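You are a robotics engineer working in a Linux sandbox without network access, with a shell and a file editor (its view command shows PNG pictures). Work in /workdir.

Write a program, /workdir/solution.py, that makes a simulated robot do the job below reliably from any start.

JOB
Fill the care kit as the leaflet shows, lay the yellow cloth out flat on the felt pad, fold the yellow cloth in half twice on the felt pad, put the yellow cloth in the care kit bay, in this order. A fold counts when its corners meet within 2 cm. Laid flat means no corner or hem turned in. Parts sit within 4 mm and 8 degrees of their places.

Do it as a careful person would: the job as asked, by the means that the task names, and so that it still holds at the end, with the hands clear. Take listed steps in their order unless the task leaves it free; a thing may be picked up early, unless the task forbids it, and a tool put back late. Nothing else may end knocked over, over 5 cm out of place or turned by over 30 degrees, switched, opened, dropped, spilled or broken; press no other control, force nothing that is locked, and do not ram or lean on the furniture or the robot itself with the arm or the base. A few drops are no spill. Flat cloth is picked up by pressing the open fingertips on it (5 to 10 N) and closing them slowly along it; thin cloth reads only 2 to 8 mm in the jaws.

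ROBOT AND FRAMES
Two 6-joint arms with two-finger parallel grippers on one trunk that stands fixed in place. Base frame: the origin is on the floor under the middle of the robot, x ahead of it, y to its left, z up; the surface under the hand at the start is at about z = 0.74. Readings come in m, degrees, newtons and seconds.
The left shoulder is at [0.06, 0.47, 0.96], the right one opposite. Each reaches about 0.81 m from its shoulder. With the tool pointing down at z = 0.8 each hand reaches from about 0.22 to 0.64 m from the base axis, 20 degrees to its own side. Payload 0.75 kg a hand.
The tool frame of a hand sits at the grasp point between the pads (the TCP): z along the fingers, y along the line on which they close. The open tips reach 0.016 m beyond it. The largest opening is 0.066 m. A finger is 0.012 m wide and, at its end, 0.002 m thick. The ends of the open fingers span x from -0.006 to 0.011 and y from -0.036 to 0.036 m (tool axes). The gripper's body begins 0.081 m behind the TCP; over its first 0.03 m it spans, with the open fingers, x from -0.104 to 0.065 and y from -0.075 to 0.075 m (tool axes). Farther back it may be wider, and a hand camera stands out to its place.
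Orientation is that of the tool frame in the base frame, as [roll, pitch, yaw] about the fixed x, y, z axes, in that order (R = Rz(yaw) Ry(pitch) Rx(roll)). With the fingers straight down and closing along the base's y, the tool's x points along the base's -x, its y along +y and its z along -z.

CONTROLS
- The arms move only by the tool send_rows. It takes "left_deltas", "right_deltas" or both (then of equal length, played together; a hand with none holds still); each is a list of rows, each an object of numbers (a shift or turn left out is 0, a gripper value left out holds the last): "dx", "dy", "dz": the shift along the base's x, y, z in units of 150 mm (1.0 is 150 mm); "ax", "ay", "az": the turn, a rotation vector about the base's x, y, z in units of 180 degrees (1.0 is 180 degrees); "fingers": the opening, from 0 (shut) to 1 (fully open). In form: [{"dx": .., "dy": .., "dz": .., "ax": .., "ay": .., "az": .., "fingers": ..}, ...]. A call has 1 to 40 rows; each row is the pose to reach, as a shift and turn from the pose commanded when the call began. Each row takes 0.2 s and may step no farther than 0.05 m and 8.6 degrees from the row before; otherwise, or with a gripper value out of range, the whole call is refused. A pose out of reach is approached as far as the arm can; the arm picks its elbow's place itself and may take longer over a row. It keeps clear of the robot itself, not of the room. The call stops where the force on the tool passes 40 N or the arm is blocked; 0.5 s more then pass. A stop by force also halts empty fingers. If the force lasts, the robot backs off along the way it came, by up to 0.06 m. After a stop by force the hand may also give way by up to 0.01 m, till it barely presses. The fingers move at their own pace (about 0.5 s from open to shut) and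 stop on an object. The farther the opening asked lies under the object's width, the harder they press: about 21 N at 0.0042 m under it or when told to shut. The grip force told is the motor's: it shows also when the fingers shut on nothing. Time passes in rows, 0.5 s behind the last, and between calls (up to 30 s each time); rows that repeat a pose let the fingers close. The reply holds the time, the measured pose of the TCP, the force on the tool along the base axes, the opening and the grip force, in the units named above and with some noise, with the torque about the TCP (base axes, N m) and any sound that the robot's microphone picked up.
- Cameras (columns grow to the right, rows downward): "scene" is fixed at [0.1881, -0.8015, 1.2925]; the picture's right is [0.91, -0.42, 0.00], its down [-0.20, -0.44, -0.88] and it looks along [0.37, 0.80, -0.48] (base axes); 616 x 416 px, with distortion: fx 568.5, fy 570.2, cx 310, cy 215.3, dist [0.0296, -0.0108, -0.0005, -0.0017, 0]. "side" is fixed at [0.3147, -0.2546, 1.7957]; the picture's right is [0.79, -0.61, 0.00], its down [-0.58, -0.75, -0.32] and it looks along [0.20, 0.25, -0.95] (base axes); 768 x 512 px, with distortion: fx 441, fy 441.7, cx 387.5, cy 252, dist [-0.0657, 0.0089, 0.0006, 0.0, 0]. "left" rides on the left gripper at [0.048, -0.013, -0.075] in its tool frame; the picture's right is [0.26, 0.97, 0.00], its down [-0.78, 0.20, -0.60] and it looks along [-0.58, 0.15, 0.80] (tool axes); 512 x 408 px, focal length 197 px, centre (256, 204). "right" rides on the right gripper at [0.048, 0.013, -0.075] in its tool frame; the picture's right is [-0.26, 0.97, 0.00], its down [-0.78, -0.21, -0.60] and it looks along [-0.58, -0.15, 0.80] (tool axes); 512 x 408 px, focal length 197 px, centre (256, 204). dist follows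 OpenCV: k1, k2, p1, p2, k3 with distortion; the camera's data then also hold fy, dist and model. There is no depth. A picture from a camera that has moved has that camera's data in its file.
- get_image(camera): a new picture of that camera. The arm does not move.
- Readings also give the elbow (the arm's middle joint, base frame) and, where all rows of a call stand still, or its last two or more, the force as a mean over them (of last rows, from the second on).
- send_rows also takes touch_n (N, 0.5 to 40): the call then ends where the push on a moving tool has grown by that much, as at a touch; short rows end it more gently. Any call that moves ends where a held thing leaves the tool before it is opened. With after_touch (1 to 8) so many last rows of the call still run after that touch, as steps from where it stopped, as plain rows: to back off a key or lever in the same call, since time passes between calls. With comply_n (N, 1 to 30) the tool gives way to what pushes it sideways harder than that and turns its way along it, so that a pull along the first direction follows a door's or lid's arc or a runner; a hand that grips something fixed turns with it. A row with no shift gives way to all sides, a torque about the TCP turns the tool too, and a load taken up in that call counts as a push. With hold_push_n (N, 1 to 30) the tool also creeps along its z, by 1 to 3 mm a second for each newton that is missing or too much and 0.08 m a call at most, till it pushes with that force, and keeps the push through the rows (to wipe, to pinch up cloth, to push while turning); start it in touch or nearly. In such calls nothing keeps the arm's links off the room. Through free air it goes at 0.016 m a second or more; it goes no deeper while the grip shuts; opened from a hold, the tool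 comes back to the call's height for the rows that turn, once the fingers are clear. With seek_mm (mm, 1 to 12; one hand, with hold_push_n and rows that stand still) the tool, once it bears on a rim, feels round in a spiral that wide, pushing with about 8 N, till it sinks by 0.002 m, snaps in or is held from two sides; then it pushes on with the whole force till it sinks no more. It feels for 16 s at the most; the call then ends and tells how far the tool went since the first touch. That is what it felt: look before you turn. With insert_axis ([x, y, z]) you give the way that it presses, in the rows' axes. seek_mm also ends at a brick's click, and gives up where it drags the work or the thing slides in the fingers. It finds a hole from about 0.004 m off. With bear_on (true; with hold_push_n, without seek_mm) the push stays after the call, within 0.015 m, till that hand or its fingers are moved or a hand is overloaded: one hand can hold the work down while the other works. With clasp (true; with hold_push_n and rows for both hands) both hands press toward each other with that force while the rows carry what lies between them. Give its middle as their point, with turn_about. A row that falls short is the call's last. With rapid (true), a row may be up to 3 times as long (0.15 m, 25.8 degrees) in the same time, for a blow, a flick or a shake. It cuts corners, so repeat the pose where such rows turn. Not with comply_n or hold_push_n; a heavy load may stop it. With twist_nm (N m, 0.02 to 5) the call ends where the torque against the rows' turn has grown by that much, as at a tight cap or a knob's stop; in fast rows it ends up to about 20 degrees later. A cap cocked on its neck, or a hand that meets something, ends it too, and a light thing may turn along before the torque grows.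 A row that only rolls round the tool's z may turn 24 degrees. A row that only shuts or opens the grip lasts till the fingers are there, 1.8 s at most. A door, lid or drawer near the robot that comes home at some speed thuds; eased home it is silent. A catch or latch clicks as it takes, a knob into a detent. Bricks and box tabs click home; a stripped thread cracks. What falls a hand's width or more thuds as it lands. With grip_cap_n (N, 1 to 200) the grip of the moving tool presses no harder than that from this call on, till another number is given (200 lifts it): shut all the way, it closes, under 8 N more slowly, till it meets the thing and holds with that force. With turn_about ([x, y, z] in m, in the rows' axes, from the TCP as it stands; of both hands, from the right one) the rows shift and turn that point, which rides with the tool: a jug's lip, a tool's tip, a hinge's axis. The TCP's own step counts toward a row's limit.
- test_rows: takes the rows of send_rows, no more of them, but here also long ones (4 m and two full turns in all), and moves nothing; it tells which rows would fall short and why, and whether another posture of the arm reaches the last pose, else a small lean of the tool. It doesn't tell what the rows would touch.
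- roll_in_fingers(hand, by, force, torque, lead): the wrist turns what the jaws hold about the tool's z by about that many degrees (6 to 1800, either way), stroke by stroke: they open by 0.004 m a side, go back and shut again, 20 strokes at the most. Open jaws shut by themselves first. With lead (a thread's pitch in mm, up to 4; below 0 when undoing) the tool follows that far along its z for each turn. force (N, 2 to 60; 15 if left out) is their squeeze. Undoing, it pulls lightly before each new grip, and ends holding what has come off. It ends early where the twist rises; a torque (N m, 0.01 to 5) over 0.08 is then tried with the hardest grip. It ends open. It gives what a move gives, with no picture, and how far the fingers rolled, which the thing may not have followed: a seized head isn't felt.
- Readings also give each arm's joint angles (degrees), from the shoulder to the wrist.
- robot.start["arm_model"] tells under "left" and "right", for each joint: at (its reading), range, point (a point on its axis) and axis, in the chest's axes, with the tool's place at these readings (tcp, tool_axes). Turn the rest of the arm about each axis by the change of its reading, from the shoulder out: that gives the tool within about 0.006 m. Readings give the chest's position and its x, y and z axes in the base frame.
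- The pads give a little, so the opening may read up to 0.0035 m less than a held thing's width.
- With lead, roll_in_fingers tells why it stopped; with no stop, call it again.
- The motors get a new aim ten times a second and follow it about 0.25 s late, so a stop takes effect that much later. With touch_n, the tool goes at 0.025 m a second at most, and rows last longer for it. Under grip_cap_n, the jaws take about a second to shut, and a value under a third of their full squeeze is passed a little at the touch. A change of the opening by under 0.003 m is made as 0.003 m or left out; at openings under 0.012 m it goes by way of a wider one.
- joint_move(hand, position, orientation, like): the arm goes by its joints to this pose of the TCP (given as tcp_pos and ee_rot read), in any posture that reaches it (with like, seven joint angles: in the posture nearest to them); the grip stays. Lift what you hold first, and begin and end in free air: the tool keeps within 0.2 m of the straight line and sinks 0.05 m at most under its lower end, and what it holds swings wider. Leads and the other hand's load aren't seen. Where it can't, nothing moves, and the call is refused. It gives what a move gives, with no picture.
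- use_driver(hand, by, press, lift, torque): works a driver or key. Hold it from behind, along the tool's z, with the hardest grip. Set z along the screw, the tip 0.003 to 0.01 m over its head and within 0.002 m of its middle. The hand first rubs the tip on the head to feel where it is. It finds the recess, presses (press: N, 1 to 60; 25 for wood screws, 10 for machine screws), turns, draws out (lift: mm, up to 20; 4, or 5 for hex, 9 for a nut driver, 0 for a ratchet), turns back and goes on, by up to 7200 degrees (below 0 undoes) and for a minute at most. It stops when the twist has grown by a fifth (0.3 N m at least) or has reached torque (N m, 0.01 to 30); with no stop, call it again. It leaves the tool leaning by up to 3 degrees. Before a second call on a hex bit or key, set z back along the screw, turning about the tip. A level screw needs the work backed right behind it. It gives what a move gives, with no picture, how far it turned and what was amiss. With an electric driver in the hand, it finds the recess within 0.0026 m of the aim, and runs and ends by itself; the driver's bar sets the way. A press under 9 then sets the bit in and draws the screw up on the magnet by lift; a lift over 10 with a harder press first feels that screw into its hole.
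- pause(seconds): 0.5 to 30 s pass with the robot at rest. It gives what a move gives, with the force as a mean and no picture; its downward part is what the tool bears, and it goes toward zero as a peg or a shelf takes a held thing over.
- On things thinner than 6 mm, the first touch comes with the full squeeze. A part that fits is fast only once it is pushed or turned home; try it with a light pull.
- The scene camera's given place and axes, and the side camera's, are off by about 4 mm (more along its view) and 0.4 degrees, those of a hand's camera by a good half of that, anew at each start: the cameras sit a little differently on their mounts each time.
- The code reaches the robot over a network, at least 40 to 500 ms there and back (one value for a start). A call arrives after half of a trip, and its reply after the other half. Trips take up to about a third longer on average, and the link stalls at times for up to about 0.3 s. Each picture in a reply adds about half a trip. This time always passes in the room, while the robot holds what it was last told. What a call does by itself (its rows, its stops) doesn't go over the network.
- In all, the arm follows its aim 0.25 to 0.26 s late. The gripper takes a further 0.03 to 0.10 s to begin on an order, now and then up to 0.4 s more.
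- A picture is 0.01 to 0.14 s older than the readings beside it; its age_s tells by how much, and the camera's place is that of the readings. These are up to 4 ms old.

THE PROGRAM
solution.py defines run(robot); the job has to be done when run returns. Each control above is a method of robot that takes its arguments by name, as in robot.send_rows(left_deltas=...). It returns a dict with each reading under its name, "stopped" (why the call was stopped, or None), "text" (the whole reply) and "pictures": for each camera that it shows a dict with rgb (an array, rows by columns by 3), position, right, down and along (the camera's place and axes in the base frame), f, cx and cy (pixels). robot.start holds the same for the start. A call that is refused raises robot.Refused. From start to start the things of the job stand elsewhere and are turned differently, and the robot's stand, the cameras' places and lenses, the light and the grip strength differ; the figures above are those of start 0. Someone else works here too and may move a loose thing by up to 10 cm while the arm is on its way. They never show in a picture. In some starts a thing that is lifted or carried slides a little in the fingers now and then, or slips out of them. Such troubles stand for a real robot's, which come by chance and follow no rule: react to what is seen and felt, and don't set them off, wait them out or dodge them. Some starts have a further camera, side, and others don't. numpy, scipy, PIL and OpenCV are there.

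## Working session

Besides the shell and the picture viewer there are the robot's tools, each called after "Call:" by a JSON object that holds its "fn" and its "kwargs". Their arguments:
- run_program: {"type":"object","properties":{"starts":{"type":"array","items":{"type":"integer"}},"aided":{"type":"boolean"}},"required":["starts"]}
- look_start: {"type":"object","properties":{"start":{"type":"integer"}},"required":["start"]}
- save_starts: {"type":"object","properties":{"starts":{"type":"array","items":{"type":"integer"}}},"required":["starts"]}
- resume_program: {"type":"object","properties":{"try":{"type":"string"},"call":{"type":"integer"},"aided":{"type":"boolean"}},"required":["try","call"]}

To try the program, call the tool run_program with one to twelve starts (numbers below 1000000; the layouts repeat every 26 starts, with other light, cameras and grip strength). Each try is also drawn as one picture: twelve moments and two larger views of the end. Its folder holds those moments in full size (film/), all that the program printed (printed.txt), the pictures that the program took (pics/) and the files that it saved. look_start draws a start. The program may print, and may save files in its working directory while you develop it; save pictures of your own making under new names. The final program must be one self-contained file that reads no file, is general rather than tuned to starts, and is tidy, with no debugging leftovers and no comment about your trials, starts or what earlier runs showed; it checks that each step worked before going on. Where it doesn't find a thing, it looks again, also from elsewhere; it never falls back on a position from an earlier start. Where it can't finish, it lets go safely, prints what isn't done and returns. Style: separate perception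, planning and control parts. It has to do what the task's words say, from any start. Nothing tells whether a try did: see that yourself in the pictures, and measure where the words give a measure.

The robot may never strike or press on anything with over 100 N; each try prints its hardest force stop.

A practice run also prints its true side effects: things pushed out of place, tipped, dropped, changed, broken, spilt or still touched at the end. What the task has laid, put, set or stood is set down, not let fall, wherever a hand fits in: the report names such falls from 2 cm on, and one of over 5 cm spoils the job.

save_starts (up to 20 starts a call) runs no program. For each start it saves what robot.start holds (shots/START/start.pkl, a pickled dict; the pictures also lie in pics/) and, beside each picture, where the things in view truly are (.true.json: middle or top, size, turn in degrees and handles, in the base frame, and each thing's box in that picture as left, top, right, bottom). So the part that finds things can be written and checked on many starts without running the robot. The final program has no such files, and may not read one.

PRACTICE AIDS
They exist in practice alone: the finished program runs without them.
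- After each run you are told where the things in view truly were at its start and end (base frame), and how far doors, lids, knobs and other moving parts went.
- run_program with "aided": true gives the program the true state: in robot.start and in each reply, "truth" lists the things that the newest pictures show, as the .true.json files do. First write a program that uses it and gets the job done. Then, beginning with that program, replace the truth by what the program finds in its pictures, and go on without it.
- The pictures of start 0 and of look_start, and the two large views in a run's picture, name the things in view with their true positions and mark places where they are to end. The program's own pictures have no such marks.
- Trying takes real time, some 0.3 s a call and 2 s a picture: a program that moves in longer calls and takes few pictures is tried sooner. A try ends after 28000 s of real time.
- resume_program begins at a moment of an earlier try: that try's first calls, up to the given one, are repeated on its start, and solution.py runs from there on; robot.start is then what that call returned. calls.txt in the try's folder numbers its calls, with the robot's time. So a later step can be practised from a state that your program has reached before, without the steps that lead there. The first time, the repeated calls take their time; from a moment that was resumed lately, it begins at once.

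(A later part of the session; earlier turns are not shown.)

View /workdir/view/a.png

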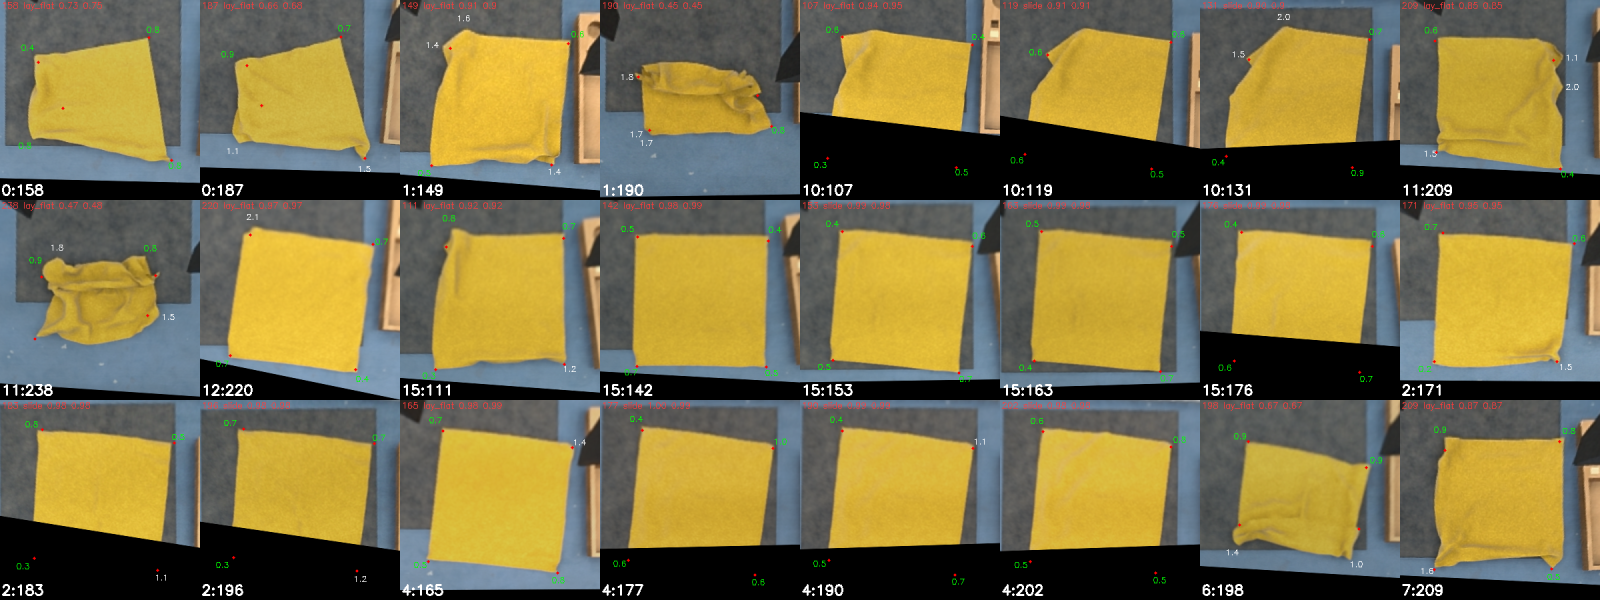

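```bash
cd /workdir; wc -l dev/src/*; cat dev/src/g_cloth.py
```

```text
      0 dev/src/__pycache__
    193 dev/src/a_geometry.py
    295 dev/src/b_models.py
    602 dev/src/c_perception.py
    169 dev/src/c_sight.py
    203 dev/src/d_planning.py
    256 dev/src/d_zcloth.py
    144 dev/src/e_control.py
    203 dev/src/e_zcloth.py
    157 dev/src/f_job.py
    230 dev/src/g_cloth.py
   2452 total


# ======================================================================================
# The job: the cloth
# ======================================================================================


class ClothWork:
    """Looks at the cloth, takes the one step that its state asks for, and looks again.

    `stage` is the last state that was seen on the pad: None, or the number of folds."""

    def __init__(self, job):
        self.job, self.scene = job, job.scene
        self.left, self.right = self.arms = job.arms
        self.hands = Pinches(job.scene, job.travel)
        self.around, self.stage, self.unravelled = None, None, 0

    @property
    def pad(self):
        pose = self.scene.things["pad"].pose
        return upright(*pose.p[:2], FELT, wrap(pose.yaw, np.pi))

    @property
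    def bay(self):
        pose = self.scene.things["tray"].pose @ upright(*BAY.centre, BAY.bottom)
        return upright(*pose.p, wrap(pose.yaw, np.pi / 2))

    def on_pad(self, x=0.0, y=0.0, yaw=0.0):
        """A pose relative to where the middle of the flat cloth's near hem is to lie."""
        return self.pad @ upright(*(np.array([0.014 + x, 0.016 + CLOTH_SIDE / 2 + y]) - PAD.solids[0].half), 0, yaw)

    def view(self, arm, target, distance):
        """A view from above, square to the table, with the other hand blanked out."""
        other = self.job.other(arm)
        turn = -15 - bearing(target - arm.kin.shoulder) / DEG if arm is self.left else 0
        view = self.job.look_at(arm, target, distance, turn, -5, alone=other not in self.hands.grips)
        view.hide_arm(other)
        return view

    def look(self, around, distance=0.5):
        """The cloth, from as many views as it takes to see all of it."""
        views, places = [], [around, self.pad.p, self.pad.p - [0.22, 0, 0], self.bay.p]
        while places and len(views) < 5:
            place = places.pop(0)
            arm = self.right if place[1] < self.bay.p[1] + 0.07 else self.left
            arm = self.job.other(arm) if arm in self.hands.grips else arm
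            views.append(self.view(arm, place, distance))
            cloth = Cloth(views, self.scene)
            if cloth.found and (not cloth.cut.any() or self.hands.grips or len(views) == 5):
                SHOW(cloth, views)
                return cloth
            if cloth.found:
                places.insert(0, cloth.outline[cloth.cut].mean(0))
        raise Mishap("the cloth is not found")

    def step(self):
        """Tells whether the cloth lies folded in the bay, and otherwise brings it a step nearer to that."""
        if self.around is None:
            self.around = self.pad.p
            self.scene.table_edge = table_edge(self.view(self.left, self.pad.p - [0.25, 0, 0], 0.4))
        cloth = self.look(self.around, 0.5 if self.stage is None else 0.36)
        self.around, folds = cloth.middle, cloth.folds()
        if folds is None or (folds > 0 and (self.stage is None or folds > self.stage + 1)):
            self.stage = None
            self.open_up(cloth)
        elif folds != self.stage and cloth.beyond(self.pad, PAD.solids[0].half) > -0.002:
            self.slide(cloth, self.on_pad(*((cloth.box()[1] - [0, CLOTH_SIDE]) / 2 + 0.004)))
        elif folds == 2 and cloth.beyond(self.bay, BAY.half) < 0.012:
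            return True
        else:
            self.stage = folds
            (self.fold_once, self.fold_again, self.stow)[folds](cloth)
        return False

    def lay(self, lay, wish):
        """Lifts the cloth, draws it taut, and lays it down in the lane nearest to a wished one."""
        hands = self.hands
        span = np.clip(hands.span - 0.005, 0.12, 0.3)
        lane = lay.lane(self.scene, self.arms, span, wish)
        self.around = lane.apply([np.mean(lay.area, axis=0)[0], 0, 0])
        top = lay.stops(lane, hands.grips, span)[0]
        if len(hands.grips) == 2:
            hands.carry([halfway(hands.now(), top), top], pace=0.035)
            span = hands.stretch(self.left, self.right)
            lane = lay.lane(self.scene, self.arms, span, wish)
        stops = lay.stops(lane, hands.grips, span)
        hands.carry(stops[:1])
        self.job.link.call("pause", seconds=0.5)
        hands.carry(stops[1:])
        return lane

    def put_down(self):
        """Lets go of the cloth, after trailing it down if it hangs."""
        hands = self.hands
        for arm in [arm for arm in hands.grips if not hands.holds(arm)]:
            hands.release(arm, push=0)
            self.job.park(arm)
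        if any(spot.p[2] > FELT + 0.08 for spot in hands.now().values()):
            self.lay(TRIANGLE, self.on_pad(-0.06))
        if hands.grips:
            hands.release(*hands.grips, push=0)

    def slide(self, cloth, goal):
        """One stroke that draws the cloth toward a pose of its middle, by the edge that leads."""
        box, sides = cloth.box()
        way = unit(goal.R.T @ (goal.p - box.p) * [1, 1, 0])
        handle = way / np.max(np.abs(way[:2]) / (sides / 2 - 0.025))
        handle = handle - way * 0.035 * np.abs(np.sin(2 * bearing(way)))
        start, end = box.apply(handle), goal.apply(handle)
        stroke = unit((end - start) * [1, 1, 0]) * min(np.linalg.norm((end - start)[:2]) + 0.008, 0.12)
        LOG("  slide", start.round(3), end.round(3), round(box.yaw / DEG))
        self.hands.slide(self.left, cloth, start, start + stroke)
        self.around = cloth.middle + stroke

    # ---- laying it out

    def open_up(self, cloth):
        if pair := near_corners(cloth, self.right, self.left):
            self.hands.pinch(pair)
            if max(corner.flaw for corner in pair.values()) < 1.3:
                self.lay_flat()
            else:
                self.lay(OUTWARD, self.on_pad(-0.07, 0.02))
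                self.hands.release(*self.arms, push=0)
            return
        self.unravelled += 1
        self.hands.pinch({self.left: first_pinch(cloth, self.left, self.hands.obstacles, self.unravelled)})
        for _ in range(3):
            self.catch_lowest()
            self.take_apex()
            if self.take_neighbour():
                return self.lay_flat()
        raise Mishap("no two neighbouring corners are found")

    def catch_lowest(self):
        """The left hand holds the cloth up, and the right one catches what hangs lowest."""
        top = np.array([0.46, 0.12, TABLE + 0.6])
        self.job.park(self.right)
        rise = self.hands.now(0.3)
        self.hands.carry([rise, {self.left: nip(top, rise[self.left].yaw)}], pace=0.04)
        for turns in ((30, -15), (45, 0), (20, -30)):
            views = [self.job.look_at(self.right, top - UP * 0.29, 0.3, turn, 60, alone=False) for turn in turns]
            if self.hands.catch(self.right, views, top):
                return
        self.job.park(self.right)
        raise Mishap("no corner is caught")

    def take_apex(self):
        """Lays the cloth down from any two points; the left hand takes the corner that comes to lie open."""
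        lane = self.lay(TRIANGLE, self.on_pad(-0.06))
        self.hands.release(self.left, push=0)
        corner = apex(self.look(lane.apply([0.15, 0.03, 0]), 0.36), lane, tip_of(self.right.pose))
        self.hands.pinch({self.left: corner}, turn=135 * DEG)

    def take_neighbour(self):
        """Lays the hem down that hangs from the left hand; the right hand takes its other corner, if it lies open."""
        lane = self.lay(SLANT, self.on_pad(-0.02, -0.12, 45 * DEG))
        self.hands.release(self.right, push=0)
        spot = self.hands.now()[self.left]
        self.hands.carry([{self.left: spot.shifted(lane.R @ [0.11, 0, -0.025])}])
        corner = neighbour(self.look(spot.p - 0.1 * lane.R[:, 0] - 0.05 * UP, 0.28), tip_of(self.left.pose))
        if corner:
            self.hands.pinch({self.right: corner})
        return corner is not None

    def lay_flat(self):
        self.lay(FLAT, self.on_pad())
        self.hands.release(*self.arms)

    # ---- folding it

    def fold_once(self, cloth):
        """Lifts the near corners, lays half of the cloth down again, and brings them down on the other two."""
        right, _, _, left = cloth.quadrangle()
        short = overreach(self.right.kin, right.point + right.inward * INSET * np.sqrt(2))
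        if short > 0.03:
            return self.slide(cloth, cloth.box()[0].shifted(-unit([1, 0.5, 0]) * (1.4 * short - 0.01)))
        self.hands.pinch({self.right: right, self.left: left})
        for _ in range(4):
            if below := self.lower_corners(self.lay(HALF, self.on_pad(0.02, 0.01))):
                across = unit(below[self.left] - below[self.right])
                onward = np.cross(across, UP)
                self.hands.carry([{arm: nip(self.scene.ground(below[arm]) + INSET * (onward + side * across) + UP * 0.008,
                                            bearing(onward + side * across)) for arm, side in ((self.right, 1), (self.left, -1))}], pace=0.015)
                LOG("  over", REL())
                return self.hands.release(*self.arms)
        raise Mishap("the lower corners don't lie open")

    def lower_corners(self, lane):
        """The corners of the half that lies, by arm, as the left hand's camera sees them; None unless both lie open."""
        hands, below = self.hands, {}
        stop = replace(HALF, path=[(0.11, 0.065)]).stops(lane, self.arms, hands.span)[0]
        for arm, side, turn, lean in ((self.right, -1, -90, 48), (self.left, 1, -65, -12)):
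            stop[self.left] = Pose(lane.R @ tool_rotation(turn * DEG, lean * DEG) @ hands.grips[self.left].T, stop[self.left].p)
            hands.carry([stop])
            view = self.scene.look(self.left)
            view.hide_arm(self.right)
            below[arm] = Cloth([view], self.scene).corner_near(lane.apply([0, side * CLOTH_SIDE / 2, 0]), 0.05)
        LOG("  below", [corner and ((lane.local(corner.point) * 1000).round().tolist(), round(float(corner.flaw), 1), TRUE(corner.point)) for corner in below.values()])
        if all(corner and corner.flaw < 1.4 for corner in below.values()):
            if np.linalg.norm(below[self.left].point - below[self.right].point) > CLOTH_SIDE - 0.018:
                return {arm: corner.point for arm, corner in below.items()}
        return None

    def fold_again(self, cloth):
        """Scoops up the right end of the strip, and turns it over onto the left end."""
        start, stops = arch(cloth, self.scene)
        self.hands.scoop(self.left, cloth, start, 1.3 * DEG)
        self.hands.carry([{self.left: stop} for stop in stops])
        self.hands.release(self.left, gap=0.03, outward=-1)
        self.around = (cloth.middle + stops[-1].p) / 2

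    # ---- stowing it

    def stow(self, cloth):
        """Scoops up the last crease, and draws the folded cloth after it toward the bay and over its rim."""
        near, far = (corner.point for corner in cloth.quadrangle()[:2])
        inward = unit(np.cross(UP, far - near))
        start = nip(self.scene.ground((near + far) / 2 + inward * BITE), bearing(inward))
        arm, stops = drag(start, self.bay, self.right, self.left, self.hands.obstacles)
        LOG("  stow", arm.hand, [self.bay.local(stop.p).round(3).tolist() for stop in stops])
        self.hands.scoop(arm, cloth, start, 3 * DEG, gap=2 * BITE)
        self.hands.carry([{arm: stop} for stop in stops], pace=0.015)
        self.hands.release(arm, gap=0.03, push=2)
        self.around = stops[-1].apply([CLOTH_SIDE / 4 - BITE, 0, 0])


def SHOW(cloth, views):
    passwc: dev/src/__pycache__: Is a directory
```

```bash
cd /workdir; cat dev/src/d_zcloth.py dev/src/e_zcloth.py
```

```text
# ======================================================================================
# Planning: postures for hands that work on the cloth, and lanes to lay it down in
# ======================================================================================

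INSET = 0.036       # how far along its two hems a corner is held
PINCH_GAP = 0.042
BITE = 0.025        # how far inside its crease the folded cloth is held


def nip(tip, inward, dip=0.0):
    """The pose of a pinched spot of the cloth. Its x points into the cloth, and dips by an angle."""
    return Pose(rot_z(inward) @ rot_y(dip), np.array(tip, float))


def tip_of(pose):
    return pose.apply(TIPS)


def tip_options(kin, tip, R, costs, things, near=None, turn=0.0):
    """The best postures that bring the fingertips to a point in one of many rotations, and their costs.

    They are near to a given posture, and leave room for a later turn about the vertical."""
    postures, span = kin.postures(R, tip - R @ TIPS)
    postures = postures[:, 0]
    roll = np.maximum(np.abs(postures[:, 5]), np.abs(postures[:, 5] - kin.side * turn))
    costs = costs + (np.maximum(0, span - 0.58) / 0.012) ** 2 + (postures[:, 3] / (60 * DEG)) ** 2
    costs += (np.maximum(0, 25 * DEG - postures[:, 4]) / (10 * DEG)) ** 2 + (roll / (110 * DEG)) ** 4
    if near is not None:
        costs += (((postures - near)[:, 3:] / (50 * DEG)) ** 2).sum(1)
    usable = np.flatnonzero(kin.within_limits(postures) & (span < 0.598) & (postures[:, 4] > 6 * DEG))
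    best = usable[np.argsort(costs[usable])[:300]]
    _, joints, R, tcp = kin.chain(postures[best])
    body = room(BODY_POINTS @ R.swapaxes(-1, -2) + tcp[:, None], things).min(1)
    forearm = room(np.linspace(joints[:, 2], joints[:, 3], 8, axis=1), things).min(1) - FOREARM_RADIUS
    space = np.minimum(body, forearm)
    costs = costs[best] + (np.maximum(0, 0.02 - space) / 0.006) ** 2
    return postures[best][space > 0.005], costs[space > 0.005]


def pinch_options(kin, spot, things, turn=0.0):
    """Postures to pinch or press a spot in: the jaws close level and about across its x."""
    skew, lean, back = np.array(list(itertools.product(range(-45, 46, 5), range(-40, 56, 2), (0, 180)))).T
    R = tool_rotation(spot.yaw + (skew + back) * DEG, lean * DEG)
    return tip_options(kin, spot.p, R, (skew / 14) ** 2 + (lean / 25) ** 2 + back / 120, things, turn=turn)


def scoop_options(kin, spot, things, tilt):
    """Postures to scoop up an edge in: the jaws close along the spot's x, the inner finger raised by a tilt."""
    side, lean = np.array(list(itertools.product((-90, 90), range(-40, 56, 2)))).T
    R = rot_exp(-tilt * spot.R[:, 1]) @ tool_rotation(spot.yaw + side * DEG, lean * DEG)
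    return tip_options(kin, spot.p, R, (lean / 25) ** 2, things)


def catch_options(kin, point, things):
    """Postures to take hold of a hanging tip in, with the fingers about level."""
    turn, lean = np.array(list(itertools.product(range(0, 71, 5), range(70, 101, 5)))).T
    R = tool_rotation(bearing(point - kin.shoulder) - kin.side * turn * DEG, lean * DEG)
    return tip_options(kin, point, R, ((turn - 40) / 30) ** 2 + ((lean - 85) / 12) ** 2, things)


def carry_options(kin, spot, grip, things, near):
    """Postures to hold a spot in. The lower it is, the closer the hand keeps to the rotation that it asks for."""
    turn, out, aside = np.array(list(itertools.product(range(-60, 61, 12), range(-36, 100, 4), range(-40, 41, 10)))).T * DEG
    outward = unit((spot.p - kin.shoulder) * [1, 1, 0])
    R = rot_exp(out[:, None] * np.cross(outward, UP) + aside[:, None] * outward) @ rot_z(turn) @ spot.R @ grip
    slack = np.interp(spot.p[2] - FELT, [0.02, 0.12], [12 * DEG, 30 * DEG])
    return tip_options(kin, spot.p, R, (turn ** 2 + out ** 2 + aside ** 2) / slack ** 2, things, near)


def gripper_balls(kin, postures):
    _, _, R, tcp = kin.chain(postures)
    return BALLS[:, :3] @ R.swapaxes(-1, -2) + tcp[:, None]


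def side_by_side(options):
    """From each arm's postures and costs, the cheapest choice that keeps the grippers apart: (cost, postures)."""
    if not all(len(costs) for _, costs in options.values()):
        return np.inf, None
    if len(options) == 1:
        (arm, (postures, costs)), = options.items()
        return costs.min(), {arm: postures[np.argmin(costs)]}
    one, other = (gripper_balls(arm.kin, postures) for arm, (postures, _) in options.items())
    apart = np.min([cdist(one[:, i], other[:, j]) - BALLS[i, 3] - BALLS[j, 3]
                    for i, j in itertools.product(range(len(BALLS)), repeat=2)], axis=0)
    costs = np.add.outer(*[costs for _, costs in options.values()]) + (np.maximum(0, 0.03 - apart) / 0.008) ** 2
    costs[apart < 0.008] = np.inf
    choice = np.unravel_index(np.argmin(costs), costs.shape)
    return costs[choice], {arm: postures[i] for (arm, (postures, _)), i in zip(options.items(), choice)}


def tip_line(ways, pace):
    """For arms that move in step from one posture to another: the postures that keep the tips on straight lines."""
    ends = {arm: [arm.kin.forward(posture) @ Pose(np.eye(3), TIPS) for posture in way] for arm, way in ways.items()}
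    steps = {arm: start.step_to(end) for arm, (start, end) in ends.items()}
    count = int(max(max(np.linalg.norm(step[3:]) / pace, np.linalg.norm(step[:3]) / (6 * DEG)) for step in steps.values())) + 1
    lines = {}
    for arm, step in steps.items():
        poses = [ends[arm][0].nudged(step * share) for share in np.arange(1, count + 1) / count]
        lines[arm] = [arm.kin.postures(pose.R, pose.apply(-TIPS))[0][0] for pose in poses]
    return lines


def halfway(start, end):
    """A stop between two stops of both hands: well over the table, and with the hands as far apart."""
    tips = np.array([[stop[arm].p for arm in end] for stop in (start, end)])
    across = tips[:, 1] - tips[:, 0]
    half = unit(across.sum(0)) * np.linalg.norm(across, axis=1).min() / 2
    middle = np.maximum(tips.mean((0, 1)), [0, -np.inf, FELT + 0.22])
    return {arm: Pose(start[arm].nudged(start[arm].step_to(end[arm]) / 2).R, middle + side * half) for arm, side in zip(end, (-1, 1))}


def overreach(kin, tips):
    """How far fingertips lie outside of what an arm reaches with ease."""
    distance = np.linalg.norm((tips - kin.shoulder)[..., :2], axis=-1)
    farthest = np.interp(tips[..., 2] - FELT, [0, 0.05, 0.11, 0.2], [0.70, 0.745, 0.775, 0.79])
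    return np.maximum(0, np.maximum(distance - farthest, 0.18 - distance))


@dataclass
class Lay:
    """A way to lay the cloth down, in the frame of a lane.

    The hands pass in step through `path`, as x and height, to either side of the lane's x. The cloth will run
    from the right and the left one in the directions `splay`. The corners `area` are to lie on the bare top, and
    `corners` tells which hand is to pinch the cloth next, and where. In these points, y counts in half widths."""

    path: list
    splay: tuple
    area: list
    corners: dict = field(default_factory=dict)
    turns: range = range(-20, 21, 5)

    def stops(self, lane, arms, span):
        sides = {arm: int(arm.hand == "left") for arm in arms}
        return [{arm: lane @ nip([x, (side - 0.5) * span, height], self.splay[side] * DEG) for arm, side in sides.items()}
                for x, height in self.path]

    def lane(self, scene, arms, span, wish):
        """The lane nearest to a wished one in which the arms reach and the cloth has room."""
        offsets = np.arange(-0.26, 0.13, 0.01)
        ways = np.array(list(itertools.product(offsets, offsets, np.array(self.turns) * DEG)))
        R, p = rot_z(ways[:, 2]) @ wish.R, wish.p + ways * [1, 1, 0]

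        def placed(points):
            return np.array(points, float) @ R.swapaxes(-1, -2) + p[:, None]

        def flat(points):
            return np.c_[points, np.zeros(len(points))] * [1, span / 2 + INSET, 0]

        costs, tall = ((ways / [0.06, 0.06, 8 * DEG]) ** 2).sum(1), scene.others("pad", "tray")
        for arm in arms:
            tips = placed([stop[arm].p for stop in self.stops(upright(0, 0, 0), arms, span)])
            costs += (overreach(arm.kin, tips).max(1) / 0.002) ** 2
            costs += sum((np.maximum(0, 0.045 - thing.distance(tips[:, -2:]).min(1)) / 0.003) ** 2 for thing in tall)
            if arm.hand in self.corners:
                corner = placed(flat([self.corners[arm.hand]]))[:, 0]
                costs += ((overreach(arm.kin, corner + [0.02, 0, 0])) / 0.005) ** 2
                costs += (np.maximum(0, 0.04 - scene.from_pad_edge(corner)) / 0.012) ** 2
        area = flat(self.area)
        area = placed(np.linspace(area, np.roll(area, 1, 0), 6, endpoint=False).reshape(-1, 3))
        from_tray = (np.abs(scene.things["tray"].pose.local(area)[..., :2]) - TRAY.solids[0].half).max(-1).min(1)
        costs += (np.maximum(0, 0.025 - from_tray) / 0.008) ** 2
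        costs += sum((np.maximum(0, 0.025 - thing.distance(area + UP * 0.03).min(1)) / 0.003) ** 2 for thing in tall)
        costs += (np.maximum(0, scene.table_edge + 0.015 - area[..., 0].min(1)) / 0.008) ** 2
        best = np.argmin(costs)
        LOG("lane", p[best].round(3), round(bearing(R[best][:, 0]) / DEG), round(costs[best], 1))
        return Pose(R[best], scene.ground(p[best]))


def _across(near, far):
    return [(near, -1), (far, -1), (far, 1), (near, 1)]


_NEAR_CORNERS = {"right": (INSET, -0.75), "left": (INSET, 0.75)}
_AWAY = [(-0.075, 0.29), (-0.075, 0.25), (-0.01, 0.215), (0.13, 0.09)]
# From any two points far apart: a corner comes to point away from the robot.
TRIANGLE = Lay([(0.27, 0.27), (0.27, 0.22), (0.20, 0.18), (0.04, 0.035), (0, 0.012)], (60, -60), [(0, -1), (0.22, 0), (0, 1)], {"left": (0.15, 0)})
# With a corner in the left hand: its neighbour lands open where the right hand reaches it.
SLANT = Lay(_AWAY + [(0.13, 0.05)], (15, -135), [(-0.01, 1), (-0.01, 0.4), (0.1, 0.4), (0.25, 1)], {"right": (INSET, 0.75)}, range(-15, 21, 5))
# From two neighbouring corners: the other two land open, toward the robot.
OUTWARD = Lay(_AWAY + [(0.13, 0.015)], (135, -135), _across(-0.01, 0.18), _NEAR_CORNERS)
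FLAT = Lay([(0.335, 0.29), (0.335, 0.25), (0.265, 0.215), (0.08, 0.035), (INSET, 0.007)], (45, -45), _across(0, 0.31))
HALF = Lay([(-0.05, 0.29), (-0.05, 0.25), (0.02, 0.215), (0.135, 0.085), (0.12, 0.095)], (45, -45), _across(0, 0.15), _NEAR_CORNERS)


def near_corners(cloth, right_arm, left_arm):
    """Two corners, one for each arm, that lie a side apart with the cloth spread beyond them; or None."""
    pairs = []
    for right, left in itertools.permutations(cloth.corners, 2):
        across = left.point - right.point
        onward = unit(np.cross(across, UP))
        spread = cloth.area / CLOTH_SIDE ** 2 > (0.5 if max(right.flaw, left.flaw) < 1.3 else 0.8)
        if (0.86 < np.linalg.norm(across) / CLOTH_SIDE < 1.05 and across[1] > 0.15 and spread
                and min(right.flaw, left.flaw) < 1.3 and ((cloth.outline - right.point) @ onward).min() > -0.035
                and max(overreach(right_arm.kin, right.point + 0.03 * right.inward), overreach(left_arm.kin, left.point)) < 0.015):
            pairs.append({right_arm: right, left_arm: left})
    return min(pairs, key=lambda pair: sum(min(corner.flaw, 5) for corner in pair.values()), default=None)


def apex(cloth, lane, held):
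    """The most promising corner that points along a lane, far from a held point."""
    options = [corner for corner in cloth.corners if corner.flaw < 2.6 and np.linalg.norm(corner.point - held) > 0.15
               and corner.inward @ lane.R[:, 0] < -0.3]
    return min(options, default=cloth.tip(lane.R[:, 0]), key=lambda corner: max(corner.flaw, 0.8) - min(corner.lengths.min(), 0.08) / 0.06
               - min(np.linalg.norm(corner.point - held), 0.26) / 0.1)


def neighbour(cloth, held):
    """The open corner from which a whole hem runs to a held one, with the cloth on its right; or None."""
    options = [corner for corner in cloth.corners if corner.flaw < 1.5 and 0.2 < np.linalg.norm(corner.point - held) < 0.285
               and abs(wrap(bearing(held - corner.point) - bearing(corner.inward) - 38 * DEG)) < 25 * DEG]
    return min(options, key=lambda corner: corner.flaw, default=None)


def first_pinch(cloth, arm, things, attempt):
    """Where to take up a heap: at best a hem near a corner that lies open, else any corner or edge. Later attempts vary."""
    options = [(3 + min(corner.flaw, 3), corner) for corner in cloth.corners]
    options += [(7, cloth.tip(heading_vector(turn * DEG))) for turn in range(0, 360, 45)]
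    for corner in cloth.corners:
        for edge, other, length in zip(corner.edges, corner.edges[::-1], corner.lengths):
            along = min(length - 0.027, 0.06)
            if corner.flaw < 1.2 and along > 0.03:
                hem = Corner.straight(corner.point + edge * along, unit(other - edge * (other @ edge)))
                options.append((corner.flaw + (0.06 - along) / 0.03, hem))
    costs = [cost + RANDOM.uniform(0, attempt - 1)
             + min(pinch_options(arm.kin, nip(corner.point + 0.03 * corner.inward, bearing(corner.inward)), things)[1], default=np.inf) / 8
             for cost, corner in options]
    return options[np.argmin(costs)][1]


def arch(strip, scene, share=0.36):
    """Where to scoop up the right end of a strip, and the stops that turn it over onto the left end."""
    near, far, far_goal, near_goal = (corner.point for corner in strip.quadrangle())
    way = unit(near_goal - near)
    start = scene.ground(near + share * (far - near) + way * 0.02)
    end = scene.ground(near_goal + unit(far_goal - near_goal) * share * np.linalg.norm(far - near) - way * 0.021)
    path = [(0.02, 0.02, 10), (0.1, 0.04, 35), (0.3, 0.05, 50), (0.6, 0.05, 50), (0.9, 0.045, 50), (1, 0.035, 45), (1, 0.012, 35)]
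    return nip(start, bearing(way)), [nip(start + (end - start) * done + UP * height, bearing(way), dip * DEG) for done, height, dip in path]


def drag(start, bay, right_arm, left_arm, things):
    """The arm that draws the folded cloth on from a spot by its crease, and its stops.

    Where neither arm reaches both ends, the left one brings it to the side of the tray."""
    def spots(path):
        path = [nip(start.p + UP * 0.02, start.yaw)] + [bay @ nip([0, y, z], 90 * DEG) for y, z in path if y < bay.local(start.p)[1] - 0.01]
        return path + [path[-1].raised(-0.012)]

    into_bay = spots([(0.14, 0.035), (0.10, 0.045), (0.02, 0.04), (-0.042, 0.025)])
    if overreach(left_arm.kin, into_bay[-1].p) < 0.022:
        return left_arm, into_bay
    if len(scoop_options(right_arm.kin, start, things, 3 * DEG)[0]):
        return right_arm, into_bay
    return left_arm, spots([(TRAY.solids[0].half[1] + 0.042 + BITE, 0.018)])


# ======================================================================================
# Control: hands that pinch the cloth, carry it and slide it
# ======================================================================================


class Pinches:
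    """The hands that hold the cloth, each with its rotation relative to the cloth at its pinch."""

    def __init__(self, scene, travel):
        self.scene, self.travel, self.grips = scene, travel, {}

    @property
    def obstacles(self):
        return self.scene.others("pad")

    def choose(self, options):
        """A posture for each arm from its options, clear of a hand that holds the cloth already."""
        holding = {arm: (arm.posture[None], np.zeros(1)) for arm in self.grips}
        cost, postures = side_by_side(holding | options)
        if not np.isfinite(cost):
            raise Mishap("the cloth is out of reach")
        LOG("  choose", round(cost, 1), [(postures[arm] / DEG).round().tolist() for arm in options])
        return {arm: postures[arm] for arm in options}

    def hover(self, arm, tool, posture, gap):
        """Goes over a pose of the tool, and tells what is seen from there."""
        over = arm.kin.inverse(tool.raised(0.07), posture, reach=0.604)
        if over is None:
            raise Mishap("the cloth is out of reach")
        arm.grip(gap)
        self.travel(arm, over)
        return Cloth([self.scene.look(arm)], self.scene)

    @staticmethod
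    def press(arm, tool, push):
        arm.glide(tool.raised(0.02), tool.raised(0.005), pace=0.02)
        arm.settle(tool.raised(0.005), TIPS, 0.0012, 1)
        arm.glide(tool, pace=0.01, push=-UP * push)

    @staticmethod
    def sweep(arm, start, end, gap, push):
        """Works the fingers slowly to an opening, pressed down, while the tool goes from one pose to another."""
        first, last = (arm.kin.inverse(pose, arm.posture, reach=0.6045, margin=DEG) for pose in (start, end))
        if first is None or last is None:
            raise Mishap("the cloth is out of reach")
        before, force = arm.gap, (unit(end.p - start.p) * [1, 1, 0] * 0.8 - UP) * push
        for _ in range(4):
            gaps = np.r_[np.linspace(arm.gap, gap, int(abs(gap - arm.gap) / 0.005) + 2)[1:], gap]
            postures = first + (last - first) * ((gaps - before) / (gap - before))[:, None]
            with suppress(Interrupted):
                return perform({arm: [arm.lead(posture, np.sign(last - first), force) for posture in postures]}, list(gaps))

    def pinch(self, corners, turn=0.0):
        """Pinches corners, a finger on each side of the line that halves them.

        The hand goes inward as it shuts, so that the fingers don't pull on the hems."""
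        def spot(corner):
            depth = INSET * np.sqrt(2) if corner.angle < 130 * DEG else 0.022
            return nip(self.scene.ground(corner.point + corner.inward * depth), bearing(corner.inward))

        postures = self.choose({arm: pinch_options(arm.kin, spot(corner), self.obstacles, turn) for arm, corner in corners.items()})
        for arm, corner in corners.items():
            shut, point = arm.kin.forward(postures[arm]), corner.point
            travel = corner.inward * PINCH_GAP / 2 * (corner.angle < 130 * DEG)
            for gap, push in ((PINCH_GAP, 5), (PINCH_GAP + 0.006, 8), (PINCH_GAP + 0.012, 8)):
                seen = self.hover(arm, shut.shifted(-travel), postures[arm], gap)
                closer = seen.corner_near(point, 0.022) if corner.angle < np.pi else None
                if closer and closer.flaw < max(1, corner.flaw):
                    shut, point = shut.shifted((closer.point - point) * [1, 1, 0]), closer.point
                elif not seen.covers(tip_of(shut), 0.006):
                    raise Mishap("the corner is no longer where it was")
                self.press(arm, shut.shifted(-travel), push)
                self.sweep(arm, shut.shifted(-travel), shut, 0, push)
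                LOG("  pinch", arm.hand, closer and round(closer.flaw, 1), TRUE(point), ((tip_of(arm.pose) - tip_of(shut)) * 1000).round().tolist(), "gap", arm.gap)
                if self.holds(arm):
                    break
                arm.glide(arm.pose.raised(0.03))
            self.grips[arm] = spot(corner).R.T @ shut.R
            self.check(arm)
        self.carry([self.now(0.025)])

    def catch(self, arm, views, top):
        """Takes hold of the lowest tip of the cloth that hangs from a point. Tells whether it did."""
        tip = hanging_tip(views, top)
        if tip is None:
            return False
        posture = self.choose({arm: catch_options(arm.kin, tip, self.obstacles)})[arm]
        tool = arm.kin.forward(posture)
        before = tool.shifted(-0.08 * tool.R[:, 2])
        self.travel(arm, arm.line([before], 1, posture)[-1])
        closer = hanging_tip(views + [arm.look()], top)
        LOG("  catch", (tip - top).round(3), closer is not None and ((closer - tip) * 1000).round(), TRUE(tip))
        if closer is not None:
            arm.glide(tool.shifted(closer - tool.apply(PADS)), pace=0.015)
            arm.grip(0)
        LOG("  caught", arm.gap, TRUE(tip_of(arm.pose)))
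        if self.holds(arm):
            self.grips[arm] = tool_rotation(0, 35 * DEG)
        else:
            arm.glide(before, gap=OPENING)
        return arm in self.grips

    def scoop(self, arm, cloth, spot, tilt, gap=0.04, push=4):
        """The inner finger holds the cloth down at a spot, and the outer one sweeps the edge up against it."""
        wide = spot.shifted((UP * np.sin(tilt) - spot.R[:, 0]) * gap / 2)
        farther = max(spot, wide, key=lambda end: np.linalg.norm(end.p - arm.kin.shoulder))
        posture = self.choose({arm: scoop_options(arm.kin, farther, self.obstacles, tilt)})[arm]
        shut, tool = (arm.kin.forward(posture).shifted(end.p - farther.p) for end in (spot, wide))
        if not self.hover(arm, tool, posture, gap).agrees(cloth):
            raise Mishap("the cloth is no longer where it was")
        self.press(arm, tool, push)
        LOG("  pressed", ((tip_of(arm.pose) - wide.p) * 1000).round(1))
        self.sweep(arm, tool, shut, 0, push)
        self.grips[arm] = spot.R.T @ shut.R
        LOG("  scoop", arm.hand, ((tip_of(arm.pose) - spot.p) * 1000).round(1), "gap", arm.gap)
        self.check(arm)

    def slide(self, arm, cloth, start, end, push=3):
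        """Draws the cloth along under the open fingertips."""
        spots = [nip(self.scene.ground(point), bearing(end - start)) for point in (start, end)]
        farther = max(spots, key=lambda spot: np.linalg.norm(spot.p - arm.kin.shoulder))
        posture = self.choose({arm: pinch_options(arm.kin, farther, self.obstacles)})[arm]
        first, last = (arm.kin.forward(posture).shifted(spot.p - farther.p) for spot in spots)
        if not self.hover(arm, first, posture, OPENING).agrees(cloth):
            raise Mishap("the cloth is no longer where it was")
        self.press(arm, first, push)
        arm.glide(last, pace=0.012, push=-UP * push)
        arm.glide(arm.pose.raised(0.01), arm.pose.raised(0.06))

    def now(self, rise=0.0):
        """The stop at which the hands are, or one above it."""
        return {arm: Pose(arm.pose.R @ grip.T, tip_of(arm.pose) + UP * rise) for arm, grip in self.grips.items()}

    @property
    def span(self):
        return np.linalg.norm(np.ptp([spot.p for spot in self.now().values()], axis=0))

    def stretch(self, arm, other):
        """Draws one hand away from the other till the cloth holds it back. Tells how far apart they may be."""
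        for _ in range(8):
            before, away = self.span, unit(tip_of(arm.pose) - tip_of(other.pose))
            arm.glide(arm.pose.shifted(away * 0.022), pace=0.011)
            LOG("  stretch", round(before, 4), round(self.span - before, 4))
            self.check(arm, other)
            if self.span < before + 0.014:
                break
        return self.span - 0.008

    @staticmethod
    def holds(arm):
        return 0.0006 < arm.gap < 0.018

    def check(self, *arms):
        if not all(map(self.holds, arms)):
            raise Mishap("the cloth is not in the fingers")

    def move(self, stops, pace):
        """Passes through stops, each a spot by arm. It goes on where the cloth only stirs in the fingers."""
        course, holding = [{arm: arm.posture for arm in stops[0]}], {arm: self.holds(arm) for arm in stops[0]}
        for stop in stops:
            cost, postures = side_by_side({arm: carry_options(arm.kin, spot, self.grips[arm], self.obstacles, course[-1][arm])
                                           for arm, spot in stop.items()})
            if not np.isfinite(cost):
                LOG("  no way", {arm.hand: spot.p.round(3) for arm, spot in stop.items()})
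                raise Mishap("the cloth can't be carried there")
            course.append(postures)
        lines = [tip_line({arm: (a[arm], b[arm]) for arm in a}, pace) for a, b in zip(course, course[1:])]
        ways = {arm: np.array([posture for line in lines for posture in line[arm]]) for arm in stops[0]}
        for tries_left in (2, 1, 0):
            try:
                return perform({arm: arm.script(way) for arm, way in ways.items()})
            except Interrupted as stop:
                LOG("  stop", stop, [arm.gap for arm in ways])
                if not tries_left or "left the tool" not in str(stop):
                    raise
                self.check(*[arm for arm in ways if holding[arm]])
                done = np.argmin(sum(np.abs(way - arm.posture).sum(1) for arm, way in ways.items()))
                ways = {arm: way[done:] for arm, way in ways.items()}

    def carry(self, stops, pace=0.025):
        self.move(stops, pace)
        self.check(*self.grips)

    def release(self, *arms, gap=PINCH_GAP + 0.004, push=3, outward=1):
        """Presses the pinches down and draws them out smooth as the fingers open; then lifts the hands."""
        for arm in arms:
            spot = self.now()[arm]
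            down = arm.pose.shifted(self.scene.ground(spot.p) - spot.p)
            with suppress(Mishap):
                if push:
                    arm.glide(down, pace=0.01, push=-UP * push)
                    self.sweep(arm, down, down.shifted(-outward * heading_vector(spot.yaw) * gap / 2), gap, push)
            if arm.gap < gap / 2:
                arm.grip(gap)
        self.move([{arm: self.now(rise)[arm] for arm in arms} for rise in (0.012, 0.08)], 0.025)
        for arm in arms:
            del self.grips[arm]


def TRUE(point):
    pass
```

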